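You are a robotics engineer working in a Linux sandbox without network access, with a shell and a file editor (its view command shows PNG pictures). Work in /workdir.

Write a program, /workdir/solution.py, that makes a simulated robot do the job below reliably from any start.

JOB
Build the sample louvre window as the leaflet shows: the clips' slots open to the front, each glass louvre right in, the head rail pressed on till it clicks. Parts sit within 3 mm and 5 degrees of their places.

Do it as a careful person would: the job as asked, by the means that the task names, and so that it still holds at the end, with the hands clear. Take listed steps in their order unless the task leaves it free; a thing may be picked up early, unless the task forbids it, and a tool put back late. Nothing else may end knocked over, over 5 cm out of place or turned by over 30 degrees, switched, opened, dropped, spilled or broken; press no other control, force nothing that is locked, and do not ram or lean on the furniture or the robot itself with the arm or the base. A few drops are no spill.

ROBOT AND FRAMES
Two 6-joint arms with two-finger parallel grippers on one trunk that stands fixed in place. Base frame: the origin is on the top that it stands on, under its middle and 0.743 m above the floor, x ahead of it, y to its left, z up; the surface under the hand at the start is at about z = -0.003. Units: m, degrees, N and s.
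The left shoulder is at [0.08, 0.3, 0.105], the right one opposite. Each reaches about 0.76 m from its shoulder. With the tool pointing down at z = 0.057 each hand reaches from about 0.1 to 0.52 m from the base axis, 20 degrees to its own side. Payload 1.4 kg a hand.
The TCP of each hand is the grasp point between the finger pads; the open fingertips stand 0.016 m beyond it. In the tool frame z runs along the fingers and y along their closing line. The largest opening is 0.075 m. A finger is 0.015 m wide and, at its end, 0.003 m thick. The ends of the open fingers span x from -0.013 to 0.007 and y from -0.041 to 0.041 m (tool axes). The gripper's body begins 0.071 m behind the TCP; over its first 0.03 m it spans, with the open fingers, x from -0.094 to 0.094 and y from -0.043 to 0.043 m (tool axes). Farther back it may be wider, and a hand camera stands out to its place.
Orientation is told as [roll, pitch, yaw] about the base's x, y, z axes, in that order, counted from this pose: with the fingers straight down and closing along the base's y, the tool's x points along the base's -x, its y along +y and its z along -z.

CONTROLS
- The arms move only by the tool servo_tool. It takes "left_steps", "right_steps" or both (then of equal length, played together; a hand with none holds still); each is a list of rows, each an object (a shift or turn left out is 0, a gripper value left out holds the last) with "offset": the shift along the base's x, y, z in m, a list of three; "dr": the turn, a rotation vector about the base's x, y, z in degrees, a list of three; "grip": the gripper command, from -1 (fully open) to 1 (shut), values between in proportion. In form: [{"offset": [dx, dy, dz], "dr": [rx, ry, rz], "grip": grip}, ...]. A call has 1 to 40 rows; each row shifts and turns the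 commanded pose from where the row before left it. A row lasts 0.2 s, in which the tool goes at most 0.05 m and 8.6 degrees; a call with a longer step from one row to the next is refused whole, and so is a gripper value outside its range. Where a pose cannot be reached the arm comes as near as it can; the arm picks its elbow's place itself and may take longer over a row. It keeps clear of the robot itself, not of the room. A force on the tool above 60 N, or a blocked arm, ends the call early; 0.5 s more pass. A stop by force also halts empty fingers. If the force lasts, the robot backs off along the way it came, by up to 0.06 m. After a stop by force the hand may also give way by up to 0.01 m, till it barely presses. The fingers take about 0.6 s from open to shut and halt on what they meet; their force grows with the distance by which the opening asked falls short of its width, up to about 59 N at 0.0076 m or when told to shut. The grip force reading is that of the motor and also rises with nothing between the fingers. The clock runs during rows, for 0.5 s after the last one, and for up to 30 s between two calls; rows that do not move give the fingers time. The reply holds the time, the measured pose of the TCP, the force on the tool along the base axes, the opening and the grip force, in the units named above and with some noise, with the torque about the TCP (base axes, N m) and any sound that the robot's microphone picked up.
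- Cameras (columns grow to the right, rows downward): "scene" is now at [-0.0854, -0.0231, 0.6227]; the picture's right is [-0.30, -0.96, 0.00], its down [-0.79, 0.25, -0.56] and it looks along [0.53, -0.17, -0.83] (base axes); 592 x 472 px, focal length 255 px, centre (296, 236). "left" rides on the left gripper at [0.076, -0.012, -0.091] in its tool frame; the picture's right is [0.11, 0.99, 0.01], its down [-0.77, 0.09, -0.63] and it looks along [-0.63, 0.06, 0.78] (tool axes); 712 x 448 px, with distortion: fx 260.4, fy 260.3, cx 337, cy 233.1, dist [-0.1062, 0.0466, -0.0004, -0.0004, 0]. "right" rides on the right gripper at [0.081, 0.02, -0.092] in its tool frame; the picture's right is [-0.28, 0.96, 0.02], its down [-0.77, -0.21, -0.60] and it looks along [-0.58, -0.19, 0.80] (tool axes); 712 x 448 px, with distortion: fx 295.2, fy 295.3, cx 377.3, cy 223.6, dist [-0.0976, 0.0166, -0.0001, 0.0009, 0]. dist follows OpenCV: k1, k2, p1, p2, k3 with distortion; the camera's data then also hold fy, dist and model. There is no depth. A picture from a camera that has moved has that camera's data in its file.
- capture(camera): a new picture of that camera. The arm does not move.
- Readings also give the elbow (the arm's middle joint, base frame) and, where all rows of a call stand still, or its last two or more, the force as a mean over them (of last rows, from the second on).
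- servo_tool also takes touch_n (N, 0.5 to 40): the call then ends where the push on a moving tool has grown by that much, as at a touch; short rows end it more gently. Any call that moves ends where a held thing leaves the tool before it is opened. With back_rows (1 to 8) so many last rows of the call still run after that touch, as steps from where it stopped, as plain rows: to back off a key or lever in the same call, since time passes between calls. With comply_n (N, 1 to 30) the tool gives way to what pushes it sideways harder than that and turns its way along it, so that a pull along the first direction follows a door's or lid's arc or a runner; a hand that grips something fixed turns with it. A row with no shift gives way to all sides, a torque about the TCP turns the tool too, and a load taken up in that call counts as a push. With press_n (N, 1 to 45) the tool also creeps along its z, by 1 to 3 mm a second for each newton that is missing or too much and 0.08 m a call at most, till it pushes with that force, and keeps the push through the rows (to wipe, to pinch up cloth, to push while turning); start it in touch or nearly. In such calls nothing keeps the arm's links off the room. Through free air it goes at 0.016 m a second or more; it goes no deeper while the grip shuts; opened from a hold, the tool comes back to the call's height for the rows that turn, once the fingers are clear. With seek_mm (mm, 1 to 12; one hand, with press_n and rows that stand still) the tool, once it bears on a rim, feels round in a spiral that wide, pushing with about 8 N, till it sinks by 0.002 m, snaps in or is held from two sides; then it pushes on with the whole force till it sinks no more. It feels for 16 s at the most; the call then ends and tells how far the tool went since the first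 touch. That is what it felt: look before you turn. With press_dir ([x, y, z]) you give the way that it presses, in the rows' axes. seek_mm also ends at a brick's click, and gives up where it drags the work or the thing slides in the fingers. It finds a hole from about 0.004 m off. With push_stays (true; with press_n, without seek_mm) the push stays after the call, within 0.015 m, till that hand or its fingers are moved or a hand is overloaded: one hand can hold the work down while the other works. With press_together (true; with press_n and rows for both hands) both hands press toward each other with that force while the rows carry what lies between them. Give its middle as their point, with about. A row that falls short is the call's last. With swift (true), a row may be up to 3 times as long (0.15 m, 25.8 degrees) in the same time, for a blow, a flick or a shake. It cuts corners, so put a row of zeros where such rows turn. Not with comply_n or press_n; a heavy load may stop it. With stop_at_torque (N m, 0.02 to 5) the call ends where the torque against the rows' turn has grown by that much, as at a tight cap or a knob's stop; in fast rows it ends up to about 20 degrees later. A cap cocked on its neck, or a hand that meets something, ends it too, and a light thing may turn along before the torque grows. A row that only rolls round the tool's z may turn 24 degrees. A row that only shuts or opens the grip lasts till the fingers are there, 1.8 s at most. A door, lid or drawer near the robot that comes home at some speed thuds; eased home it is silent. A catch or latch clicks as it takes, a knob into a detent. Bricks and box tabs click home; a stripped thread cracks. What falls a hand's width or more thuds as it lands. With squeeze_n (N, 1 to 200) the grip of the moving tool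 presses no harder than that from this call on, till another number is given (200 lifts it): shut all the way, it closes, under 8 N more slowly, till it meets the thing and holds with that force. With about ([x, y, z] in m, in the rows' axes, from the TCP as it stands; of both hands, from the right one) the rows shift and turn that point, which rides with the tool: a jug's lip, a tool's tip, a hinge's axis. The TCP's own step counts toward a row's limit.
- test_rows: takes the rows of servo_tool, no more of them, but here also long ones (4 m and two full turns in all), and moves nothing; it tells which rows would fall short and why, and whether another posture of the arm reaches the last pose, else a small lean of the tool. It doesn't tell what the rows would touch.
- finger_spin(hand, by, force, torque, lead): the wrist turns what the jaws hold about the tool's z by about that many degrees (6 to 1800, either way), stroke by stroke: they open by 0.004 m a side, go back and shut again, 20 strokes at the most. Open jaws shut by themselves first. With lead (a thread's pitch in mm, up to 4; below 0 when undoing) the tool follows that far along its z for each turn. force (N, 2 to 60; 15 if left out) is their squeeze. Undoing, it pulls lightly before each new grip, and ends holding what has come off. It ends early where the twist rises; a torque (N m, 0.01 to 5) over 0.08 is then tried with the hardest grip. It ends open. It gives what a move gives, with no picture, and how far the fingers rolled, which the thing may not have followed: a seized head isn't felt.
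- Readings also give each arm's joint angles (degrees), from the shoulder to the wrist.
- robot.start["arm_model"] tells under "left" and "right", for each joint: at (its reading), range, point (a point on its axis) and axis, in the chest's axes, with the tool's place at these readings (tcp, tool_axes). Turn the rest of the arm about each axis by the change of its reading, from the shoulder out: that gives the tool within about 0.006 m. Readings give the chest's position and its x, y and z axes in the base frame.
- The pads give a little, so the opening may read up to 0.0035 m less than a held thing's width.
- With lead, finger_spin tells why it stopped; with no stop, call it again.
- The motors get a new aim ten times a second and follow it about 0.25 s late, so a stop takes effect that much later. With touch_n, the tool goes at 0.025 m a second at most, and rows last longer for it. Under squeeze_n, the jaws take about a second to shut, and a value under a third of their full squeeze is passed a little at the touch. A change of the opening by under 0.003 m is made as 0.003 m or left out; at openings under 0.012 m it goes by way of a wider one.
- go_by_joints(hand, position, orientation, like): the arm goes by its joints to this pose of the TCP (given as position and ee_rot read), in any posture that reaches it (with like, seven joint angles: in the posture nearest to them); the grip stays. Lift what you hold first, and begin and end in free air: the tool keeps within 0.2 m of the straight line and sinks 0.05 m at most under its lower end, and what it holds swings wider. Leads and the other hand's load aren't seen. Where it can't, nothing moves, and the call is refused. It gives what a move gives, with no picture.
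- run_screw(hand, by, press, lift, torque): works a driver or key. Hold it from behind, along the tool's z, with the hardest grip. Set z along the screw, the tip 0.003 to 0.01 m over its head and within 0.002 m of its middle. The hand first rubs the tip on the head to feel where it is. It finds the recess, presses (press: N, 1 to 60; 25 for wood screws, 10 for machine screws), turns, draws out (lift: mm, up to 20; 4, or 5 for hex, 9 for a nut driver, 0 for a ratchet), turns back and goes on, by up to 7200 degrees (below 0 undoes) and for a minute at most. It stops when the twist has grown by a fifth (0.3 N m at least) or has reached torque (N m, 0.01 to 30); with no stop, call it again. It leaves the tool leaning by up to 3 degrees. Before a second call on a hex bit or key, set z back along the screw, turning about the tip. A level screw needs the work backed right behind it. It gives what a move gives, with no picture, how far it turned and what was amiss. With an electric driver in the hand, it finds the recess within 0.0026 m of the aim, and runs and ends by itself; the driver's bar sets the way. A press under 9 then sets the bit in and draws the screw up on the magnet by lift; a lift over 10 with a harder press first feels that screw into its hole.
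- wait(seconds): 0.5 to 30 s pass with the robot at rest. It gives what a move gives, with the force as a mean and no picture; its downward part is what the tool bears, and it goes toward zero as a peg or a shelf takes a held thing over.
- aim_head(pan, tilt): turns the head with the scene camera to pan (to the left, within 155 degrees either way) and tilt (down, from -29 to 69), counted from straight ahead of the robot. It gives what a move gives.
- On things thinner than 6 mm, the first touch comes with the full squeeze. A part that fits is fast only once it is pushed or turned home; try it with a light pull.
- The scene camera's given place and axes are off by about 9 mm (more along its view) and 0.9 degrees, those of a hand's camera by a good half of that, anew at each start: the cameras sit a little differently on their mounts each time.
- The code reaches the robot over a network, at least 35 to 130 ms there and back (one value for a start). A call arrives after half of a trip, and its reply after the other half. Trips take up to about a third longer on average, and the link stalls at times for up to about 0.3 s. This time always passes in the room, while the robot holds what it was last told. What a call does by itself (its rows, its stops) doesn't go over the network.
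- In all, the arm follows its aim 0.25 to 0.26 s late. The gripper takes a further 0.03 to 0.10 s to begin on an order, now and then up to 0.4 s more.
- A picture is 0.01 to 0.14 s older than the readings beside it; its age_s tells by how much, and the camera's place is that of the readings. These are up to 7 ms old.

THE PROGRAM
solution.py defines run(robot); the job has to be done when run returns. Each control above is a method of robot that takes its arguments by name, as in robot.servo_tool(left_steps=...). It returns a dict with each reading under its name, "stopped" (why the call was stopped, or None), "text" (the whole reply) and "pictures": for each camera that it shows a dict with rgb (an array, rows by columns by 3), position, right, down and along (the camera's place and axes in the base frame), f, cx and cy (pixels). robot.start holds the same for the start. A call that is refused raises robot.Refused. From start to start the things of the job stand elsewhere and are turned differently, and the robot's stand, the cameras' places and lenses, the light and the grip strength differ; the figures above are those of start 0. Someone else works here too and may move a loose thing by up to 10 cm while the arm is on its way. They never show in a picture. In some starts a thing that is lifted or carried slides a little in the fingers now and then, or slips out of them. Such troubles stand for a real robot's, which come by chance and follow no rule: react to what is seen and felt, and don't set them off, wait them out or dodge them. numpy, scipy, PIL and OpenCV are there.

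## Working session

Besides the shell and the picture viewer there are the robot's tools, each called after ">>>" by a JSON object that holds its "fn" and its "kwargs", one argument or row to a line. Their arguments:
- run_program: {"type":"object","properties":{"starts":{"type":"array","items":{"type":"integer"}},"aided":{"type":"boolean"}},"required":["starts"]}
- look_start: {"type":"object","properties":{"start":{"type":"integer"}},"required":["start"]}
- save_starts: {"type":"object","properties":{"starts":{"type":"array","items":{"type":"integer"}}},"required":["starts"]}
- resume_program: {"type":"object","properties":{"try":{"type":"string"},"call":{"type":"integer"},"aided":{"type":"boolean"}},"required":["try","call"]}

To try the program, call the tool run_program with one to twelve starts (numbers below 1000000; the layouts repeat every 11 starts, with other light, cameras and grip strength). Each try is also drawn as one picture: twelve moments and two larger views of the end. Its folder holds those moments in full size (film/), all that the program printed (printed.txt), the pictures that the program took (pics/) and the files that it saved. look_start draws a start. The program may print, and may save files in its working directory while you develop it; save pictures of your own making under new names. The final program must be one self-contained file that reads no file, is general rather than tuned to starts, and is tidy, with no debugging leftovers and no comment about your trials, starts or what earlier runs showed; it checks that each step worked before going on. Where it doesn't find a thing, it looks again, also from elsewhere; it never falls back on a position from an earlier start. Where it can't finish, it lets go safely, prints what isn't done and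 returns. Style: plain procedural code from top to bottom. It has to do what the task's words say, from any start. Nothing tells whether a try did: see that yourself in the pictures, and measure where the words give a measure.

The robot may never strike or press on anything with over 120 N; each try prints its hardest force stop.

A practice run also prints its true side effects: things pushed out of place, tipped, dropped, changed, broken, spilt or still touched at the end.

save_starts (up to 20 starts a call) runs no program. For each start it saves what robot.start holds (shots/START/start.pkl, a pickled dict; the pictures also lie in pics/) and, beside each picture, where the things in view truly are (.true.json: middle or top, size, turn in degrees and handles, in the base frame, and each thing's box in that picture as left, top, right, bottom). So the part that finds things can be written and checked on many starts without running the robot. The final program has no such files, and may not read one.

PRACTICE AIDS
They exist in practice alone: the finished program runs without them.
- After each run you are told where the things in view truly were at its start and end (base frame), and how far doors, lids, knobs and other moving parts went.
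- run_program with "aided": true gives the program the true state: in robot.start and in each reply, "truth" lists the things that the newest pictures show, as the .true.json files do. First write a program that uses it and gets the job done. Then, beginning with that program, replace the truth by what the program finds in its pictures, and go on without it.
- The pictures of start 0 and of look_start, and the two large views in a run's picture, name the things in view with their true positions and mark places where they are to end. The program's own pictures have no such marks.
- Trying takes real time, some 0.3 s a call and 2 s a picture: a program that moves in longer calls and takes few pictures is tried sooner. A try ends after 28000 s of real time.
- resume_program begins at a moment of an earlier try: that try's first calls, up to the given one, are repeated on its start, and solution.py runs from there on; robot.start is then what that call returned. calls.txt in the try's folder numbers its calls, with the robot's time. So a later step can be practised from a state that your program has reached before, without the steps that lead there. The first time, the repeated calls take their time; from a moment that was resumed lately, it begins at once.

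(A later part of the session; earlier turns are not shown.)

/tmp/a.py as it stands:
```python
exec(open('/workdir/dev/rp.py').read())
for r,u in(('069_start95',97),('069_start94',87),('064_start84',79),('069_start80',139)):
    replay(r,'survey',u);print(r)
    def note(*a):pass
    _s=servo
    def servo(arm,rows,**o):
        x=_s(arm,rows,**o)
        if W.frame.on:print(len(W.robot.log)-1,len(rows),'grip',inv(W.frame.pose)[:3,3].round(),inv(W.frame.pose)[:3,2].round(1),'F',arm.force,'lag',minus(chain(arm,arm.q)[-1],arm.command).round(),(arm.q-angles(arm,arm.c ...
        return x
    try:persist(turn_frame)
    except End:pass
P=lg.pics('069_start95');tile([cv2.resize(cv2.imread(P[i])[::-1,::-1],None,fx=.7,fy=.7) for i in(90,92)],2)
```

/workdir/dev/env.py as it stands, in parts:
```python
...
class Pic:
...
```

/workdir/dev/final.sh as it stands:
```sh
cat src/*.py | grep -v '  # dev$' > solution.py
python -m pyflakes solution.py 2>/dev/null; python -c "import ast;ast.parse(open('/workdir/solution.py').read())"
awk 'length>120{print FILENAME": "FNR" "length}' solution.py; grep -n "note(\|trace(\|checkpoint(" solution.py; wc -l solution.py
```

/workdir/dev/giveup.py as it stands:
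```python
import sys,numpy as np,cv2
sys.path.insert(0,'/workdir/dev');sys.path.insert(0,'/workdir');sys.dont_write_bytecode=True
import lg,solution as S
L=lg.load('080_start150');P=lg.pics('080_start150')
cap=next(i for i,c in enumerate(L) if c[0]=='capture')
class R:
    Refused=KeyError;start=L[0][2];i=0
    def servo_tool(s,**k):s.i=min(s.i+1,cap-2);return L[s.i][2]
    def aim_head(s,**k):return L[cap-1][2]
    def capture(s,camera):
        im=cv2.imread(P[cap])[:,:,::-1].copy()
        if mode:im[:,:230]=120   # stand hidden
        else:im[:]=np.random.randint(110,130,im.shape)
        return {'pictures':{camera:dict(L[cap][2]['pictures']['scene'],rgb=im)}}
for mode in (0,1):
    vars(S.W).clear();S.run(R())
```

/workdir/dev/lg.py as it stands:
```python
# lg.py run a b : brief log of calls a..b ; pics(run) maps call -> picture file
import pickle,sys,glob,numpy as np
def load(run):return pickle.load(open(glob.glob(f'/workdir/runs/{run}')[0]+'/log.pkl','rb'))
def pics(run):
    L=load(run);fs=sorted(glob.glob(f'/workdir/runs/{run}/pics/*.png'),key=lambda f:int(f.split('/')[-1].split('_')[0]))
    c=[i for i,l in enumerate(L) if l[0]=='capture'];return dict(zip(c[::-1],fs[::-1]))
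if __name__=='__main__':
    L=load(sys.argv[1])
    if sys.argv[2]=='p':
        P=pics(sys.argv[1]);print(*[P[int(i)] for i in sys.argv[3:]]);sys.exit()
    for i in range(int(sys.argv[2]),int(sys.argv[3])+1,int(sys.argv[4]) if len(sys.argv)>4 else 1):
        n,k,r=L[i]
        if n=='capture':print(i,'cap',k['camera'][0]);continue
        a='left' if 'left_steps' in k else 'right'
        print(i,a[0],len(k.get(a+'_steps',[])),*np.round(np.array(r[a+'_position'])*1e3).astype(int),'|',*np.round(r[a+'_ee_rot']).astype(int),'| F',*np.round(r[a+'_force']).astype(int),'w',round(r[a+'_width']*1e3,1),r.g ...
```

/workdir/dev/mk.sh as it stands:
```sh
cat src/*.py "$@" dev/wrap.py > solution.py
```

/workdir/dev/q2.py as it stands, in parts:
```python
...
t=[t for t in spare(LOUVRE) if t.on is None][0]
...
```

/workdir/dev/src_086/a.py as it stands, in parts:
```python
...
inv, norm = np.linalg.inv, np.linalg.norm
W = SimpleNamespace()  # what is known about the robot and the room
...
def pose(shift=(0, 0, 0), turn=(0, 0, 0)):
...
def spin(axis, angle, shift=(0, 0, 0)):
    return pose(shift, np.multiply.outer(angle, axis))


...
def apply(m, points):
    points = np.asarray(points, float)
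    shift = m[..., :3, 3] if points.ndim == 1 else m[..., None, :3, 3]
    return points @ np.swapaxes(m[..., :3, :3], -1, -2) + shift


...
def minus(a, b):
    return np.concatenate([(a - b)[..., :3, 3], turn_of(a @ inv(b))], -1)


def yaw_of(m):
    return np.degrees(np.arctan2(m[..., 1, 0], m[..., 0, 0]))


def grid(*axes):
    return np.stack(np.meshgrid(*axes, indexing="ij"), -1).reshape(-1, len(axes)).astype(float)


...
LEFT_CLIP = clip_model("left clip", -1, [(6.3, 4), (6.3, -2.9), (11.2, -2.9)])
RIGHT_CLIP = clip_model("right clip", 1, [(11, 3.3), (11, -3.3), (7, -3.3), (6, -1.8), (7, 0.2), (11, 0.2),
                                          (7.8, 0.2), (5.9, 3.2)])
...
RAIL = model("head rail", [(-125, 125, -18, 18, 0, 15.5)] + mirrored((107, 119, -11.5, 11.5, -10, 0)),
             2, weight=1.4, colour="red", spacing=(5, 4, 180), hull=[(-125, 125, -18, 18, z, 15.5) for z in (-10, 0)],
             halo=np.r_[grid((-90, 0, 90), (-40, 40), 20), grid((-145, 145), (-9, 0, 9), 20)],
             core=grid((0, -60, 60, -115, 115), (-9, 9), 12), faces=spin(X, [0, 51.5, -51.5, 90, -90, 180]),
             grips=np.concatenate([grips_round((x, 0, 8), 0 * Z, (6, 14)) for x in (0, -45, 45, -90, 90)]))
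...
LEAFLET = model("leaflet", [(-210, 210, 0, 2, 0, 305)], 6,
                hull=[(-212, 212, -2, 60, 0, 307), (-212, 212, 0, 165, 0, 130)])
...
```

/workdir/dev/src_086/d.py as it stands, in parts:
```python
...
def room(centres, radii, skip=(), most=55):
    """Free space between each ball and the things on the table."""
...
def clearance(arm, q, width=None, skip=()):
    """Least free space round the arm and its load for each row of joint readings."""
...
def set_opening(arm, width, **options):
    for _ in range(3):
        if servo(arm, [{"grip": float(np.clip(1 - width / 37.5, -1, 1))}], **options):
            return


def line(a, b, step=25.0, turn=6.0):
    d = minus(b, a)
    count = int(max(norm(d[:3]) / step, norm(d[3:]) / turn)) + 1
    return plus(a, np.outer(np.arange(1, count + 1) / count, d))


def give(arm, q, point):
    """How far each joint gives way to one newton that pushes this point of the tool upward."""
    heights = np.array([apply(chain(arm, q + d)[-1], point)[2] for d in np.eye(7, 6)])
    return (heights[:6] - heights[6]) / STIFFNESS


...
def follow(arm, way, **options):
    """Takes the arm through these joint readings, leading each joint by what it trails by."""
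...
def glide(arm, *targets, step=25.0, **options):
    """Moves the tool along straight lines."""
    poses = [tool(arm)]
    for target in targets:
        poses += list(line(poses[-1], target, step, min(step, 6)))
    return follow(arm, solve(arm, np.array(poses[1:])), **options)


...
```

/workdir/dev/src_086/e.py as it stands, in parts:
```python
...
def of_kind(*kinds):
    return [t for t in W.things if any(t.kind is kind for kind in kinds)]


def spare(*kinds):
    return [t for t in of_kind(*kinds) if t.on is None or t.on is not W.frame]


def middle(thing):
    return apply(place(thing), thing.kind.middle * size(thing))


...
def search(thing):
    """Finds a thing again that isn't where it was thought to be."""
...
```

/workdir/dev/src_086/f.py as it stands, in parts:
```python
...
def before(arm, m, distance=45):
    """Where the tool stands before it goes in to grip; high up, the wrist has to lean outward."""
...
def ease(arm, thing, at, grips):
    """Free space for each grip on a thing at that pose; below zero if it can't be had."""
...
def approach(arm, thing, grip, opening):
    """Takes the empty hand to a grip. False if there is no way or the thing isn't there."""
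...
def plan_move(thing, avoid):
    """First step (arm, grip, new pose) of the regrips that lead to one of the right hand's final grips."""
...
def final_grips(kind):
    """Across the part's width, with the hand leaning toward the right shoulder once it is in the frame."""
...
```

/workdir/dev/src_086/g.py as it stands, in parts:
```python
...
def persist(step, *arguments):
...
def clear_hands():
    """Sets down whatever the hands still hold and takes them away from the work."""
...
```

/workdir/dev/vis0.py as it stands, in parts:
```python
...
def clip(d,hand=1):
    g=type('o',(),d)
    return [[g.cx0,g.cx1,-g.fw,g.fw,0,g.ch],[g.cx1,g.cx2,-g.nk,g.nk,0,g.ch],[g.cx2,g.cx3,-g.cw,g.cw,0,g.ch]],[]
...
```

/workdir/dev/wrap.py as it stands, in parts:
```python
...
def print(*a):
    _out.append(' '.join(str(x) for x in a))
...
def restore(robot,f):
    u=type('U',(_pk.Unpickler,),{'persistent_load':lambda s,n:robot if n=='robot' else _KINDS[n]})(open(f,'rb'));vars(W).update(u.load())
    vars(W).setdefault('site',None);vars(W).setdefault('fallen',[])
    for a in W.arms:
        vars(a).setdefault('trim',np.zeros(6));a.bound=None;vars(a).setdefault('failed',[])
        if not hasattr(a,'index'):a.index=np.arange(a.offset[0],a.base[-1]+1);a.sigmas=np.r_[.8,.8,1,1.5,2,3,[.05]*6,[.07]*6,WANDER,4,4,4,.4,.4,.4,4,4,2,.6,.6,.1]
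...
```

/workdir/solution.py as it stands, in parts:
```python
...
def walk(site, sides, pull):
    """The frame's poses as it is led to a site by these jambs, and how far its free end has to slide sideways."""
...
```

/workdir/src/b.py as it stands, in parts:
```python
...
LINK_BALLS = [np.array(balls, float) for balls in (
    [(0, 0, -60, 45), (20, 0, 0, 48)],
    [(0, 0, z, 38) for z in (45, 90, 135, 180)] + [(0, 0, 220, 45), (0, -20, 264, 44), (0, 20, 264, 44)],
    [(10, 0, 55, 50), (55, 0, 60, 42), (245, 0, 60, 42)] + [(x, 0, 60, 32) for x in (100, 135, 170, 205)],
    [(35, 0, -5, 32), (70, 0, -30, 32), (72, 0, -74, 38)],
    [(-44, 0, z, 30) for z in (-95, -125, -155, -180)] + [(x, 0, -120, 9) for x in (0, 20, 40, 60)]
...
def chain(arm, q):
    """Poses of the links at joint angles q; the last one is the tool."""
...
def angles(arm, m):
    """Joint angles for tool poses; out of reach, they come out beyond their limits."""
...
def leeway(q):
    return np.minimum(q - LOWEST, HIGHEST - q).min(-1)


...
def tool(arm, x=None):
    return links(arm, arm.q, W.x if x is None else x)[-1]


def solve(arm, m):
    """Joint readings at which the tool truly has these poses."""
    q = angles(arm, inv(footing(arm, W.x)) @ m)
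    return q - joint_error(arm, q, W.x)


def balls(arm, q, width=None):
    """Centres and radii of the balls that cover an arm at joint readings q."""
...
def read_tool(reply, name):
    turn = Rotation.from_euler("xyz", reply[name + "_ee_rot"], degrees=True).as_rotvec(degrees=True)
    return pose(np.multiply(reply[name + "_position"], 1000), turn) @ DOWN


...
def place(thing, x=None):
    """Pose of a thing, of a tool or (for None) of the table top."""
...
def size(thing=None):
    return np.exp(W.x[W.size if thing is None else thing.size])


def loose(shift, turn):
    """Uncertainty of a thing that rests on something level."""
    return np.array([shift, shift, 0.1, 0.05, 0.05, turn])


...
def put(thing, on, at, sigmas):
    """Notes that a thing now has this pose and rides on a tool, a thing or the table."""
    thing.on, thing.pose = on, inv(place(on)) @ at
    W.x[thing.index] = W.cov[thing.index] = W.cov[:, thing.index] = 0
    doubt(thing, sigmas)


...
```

```bash
cd /workdir && python - <<'E'
import sys;sys.path.insert(0,'dev');from ed import *
sub('b','''    [(0, 0, z, 38) for z in (45, 90, 135, 180)] + [(0, 0, 220, 45), (0, -20, 264, 44), (0, 20, 264, 44)],''',
'''    [(0, 0, z, 38) for z in (45, 90, 135)] + [(0, 0, 180, 46), (0, 0, 220, 50), (0, -20, 264, 44), (0, 20, 264, 44)],''')
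fn('f','''
def pulls(thing, pinch):
    """Merit, places of the fingertips and turns of the hand for each way to pull at a thing's top or far edge."""
    top = apply(place(thing), thing.kind.corners * size())[:, 2].max()
    outward = spin(Z, np.degrees(np.arctan2(*(middle(thing) - W.right.shoulder)[1::-1])))
    tilts, rolls = grid(range(20, 72, 3), (0, 12, -12) if pinch else (0, 30, -30, 60, -60)).T
    hands = np.concatenate([outward @ spin(Z, swing) @ spin(Y, 180 - tilts) @ spin(Z, rolls, -15 * Z)
                            for swing in (0, 20, -20)])
    for x, beyond, veer in grid((-95, 95) if thing is W.rail else 0, (7, 0, -7) if pinch else (34, 26, 18, 10),
                                (0, -15, 15, -30, 30, -45, 45)):
        tip = apply(place(thing), (thing.kind.middle + x * X) * size()) + apply(outward, beyond * X)
        tip[2] = top - 10 * pinch
        tips = apply(spin(Z, veer, tip) @ outward, grid(-np.arange(0, 200 if x else 100, 15), 0, 0))
        yield beyond - abs(veer) / 30, tips, hands


def swings(rail):
    """The same for swinging an end of the head rail nearer with the upright, flat side of the shut fingers."""
    tilts, rolls = grid(range(20, 66, 3), (90, 70)).T
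    for end, hook in grid((0, 180), range(50, -31, -10)):
        inward = spin(Z, yaw_of(place(rail)) + end, middle(rail)) @ pose(-125 * size() * X)
        sense = np.sign(apply(inv(inward), W.right.shoulder)[1])
        heading = spin(Z, sense * (hook - 90), (min(hook, 0) / 2, -18 * sense, 0))
        strides = apply(spin(Z, sense * np.clip(hook + np.arange(25, 90, 5), 40, 95)), 15 * X)
        tips = apply(inward, apply(heading, (10, -15 * sense, 0)) + np.cumsum(strides, 0) - strides[0])
        tips[:, 2] = place(None)[2, 3] + 9
        if norm(tips[2] - W.right.shoulder) < norm(tips[0] - W.right.shoulder):
            hand = spin(Z, yaw_of(inward @ heading))
            yield hook / 4, tips, hand @ spin(Y, 180 - tilts) @ spin(Z, sense * rolls, -15 * Z)


def plan_rake(thing, options, opening):
    """Tool poses of the best of these ways to draw a thing nearer as far as there is room, or None."""
    arm, ways = W.right, []
    for merit, tips, hands in options:
        free = (room(tips * (1, 1, 0), 30, [thing]) > 0) & (norm(tips - arm.shoulder, axis=1) > 440)
        tips = tips[:3 + np.cumprod(free[3:]).sum()]
        slack = np.min([leeway(solve(arm, before(arm, pose(tips[0]) @ hands, d))) for d in (0, 45)], 0)
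        for hand in hands[slack > 3]:
            q = solve(arm, pose(tips) @ hand)
            gaps = np.where(leeway(q) > 3, clearance(arm, q, opening, [thing]), 0)
            count = np.cumprod(gaps > 4).sum()
            if count > 2:
                ways.append((merit + count + gaps[:count].min() - norm(tips[0] - arm.shoulder) / 40,
                             pose(tips[:count]) @ hand))
                if gaps[:count].min() > 12:
                    break
    return max(ways, key=lambda way: way[0])[1] if ways else None


def rake(thing):
    """Draws a thing nearer that lies too far off: by its end or pinched at its top, or else by its far edge."""
    arm, first = W.right, (swings(thing), 0, 6) if thing is W.rail else (pulls(thing, True), 70, 0)
    for options, opening, dip in (first, (pulls(thing, False), 0, 14)):
        way = plan_rake(thing, options, opening) if norm(middle(thing) - arm.shoulder) > 460 else None
        if way is None:
            continue
        way = inv(place(thing)) @ way
        note("rake", thing.kind.name, dip, middle(thing), len(way), way[0][:3, 3], solve(arm, place(thing) @ way[0]))  # dev
        if approach(arm, thing, way[0], opening):
            way = place(thing) @ way
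            set_opening(arm, 0, squeeze_n=7)  # a hard pinch on its corners would shoot it away
            glide(arm, *(pose(-Z * dip) @ way), step=8)
            set_opening(arm, 75 if opening else 0, squeeze_n=200)
            put(thing, None, pose((way[-1] - way[0])[:3, 3] * (1 if opening else 0.6)) @ place(thing), loose(9, 9))
            glide(arm, pose(Z * 12) @ way[-1], before(arm, way[-1]), step=15)
            search(thing)
        return True
    return False
''')
E
grep -A2 "^def yaw_of" src/a.py
cat > dev/x5.py <<'E'
exec(open('dev/rp.py').read())
for f in ['ck_back.pkl']+sorted(glob.glob('runs/086_*/ck_G3.pkl')):
    restore(Pic(),f);t=W.rail;t0=time.time();w=plan_rake(t,swings(t),0)
    print(f[9:17],middle(t).round(),round(yaw_of(place(t))),None if w is None else (len(w),apply(w[[0,-1]],15*Z)[:,:2].round().tolist(),round(np.degrees(np.arctan2(*w[0][1::-1,2]))),round(np.degrees(np.arccos(-w[0][2,2]))),w[0][:3,0].round(2).tolist()),round(time.time()-t0,1))
E
python dev/x5.py
cat > dev/t5.py <<'E'


def run(robot):
    restore(robot, '/workdir/ck_back.pkl')
    persist(fit_rail)
    persist(press_rail_home)
    print("The window is built.")
    clear_hands()
E
sh dev/mk.sh dev/t5.py
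```

```text
def yaw_of(m):
    return np.degrees(np.arctan2(m[..., 1, 0], m[..., 0, 0]))

kl [ 693. -174.   11.] 110 (12, [[767.0, -306.0], [615.0, -248.0]], 10, 53, [-0.17, 0.99, -0.0]) 0.8
start173 [ 711. -193.   10.] 121 (13, [[806.0, -312.0], [633.0, -263.0]], 1, 59, [-0.02, 1.0, -0.0]) 0.9
start174 [714. -87.   6.] 158 (13, [[610.0, -10.0], [585.0, -182.0]], 48, 32, [0.51, -0.84, -0.18]) 0.8
start175 [ 750. -154.   11.] 112 None 0.3
start176 [ 607. -334.   12.] 111 (9, [[597.0, -205.0], [489.0, -254.0]], -19, 23, [-0.33, -0.94, -0.0]) 1.6
start177 [ 738. -150.   14.] 107 (13, [[801.0, -275.0], [638.0, -210.0]], 7, 56, [-0.12, 0.99, -0.0]) 0.5
start178 [ 650. -125.   11.] 155 (13, [[553.0, -43.0], [498.0, -210.0]], 35, 23, [0.28, -0.95, -0.13]) 0.9
start179 [ 733. -198.    7.] 144 (13, [[628.0, -89.0], [615.0, -262.0]], 54, 50, [0.64, -0.72, -0.26]) 0.9
start180 [ 654. -314.   14.] 97 (13, [[656.0, -153.0], [544.0, -291.0]], 27, 44, [0.46, -0.89, -0.0]) 1.3
start181 [674. -61.   5.] 153 (13, [[573.0, 25.0], [559.0, -147.0]], 53, 32, [0.58, -0.8, -0.18]) 0.8
start182 [ 669. -286.    9.] 120 (13, [[630.0, -155.0], [506.0, -276.0]], 10, 29, [0.18, -0.98, -0.0]) 1.3
start183 [ 701. -167.   16.] 176 (13, [[568.0, -122.0], [548.0, -300.0]], 36, 26, [0.3, -0.94, -0.15]) 0.4
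```

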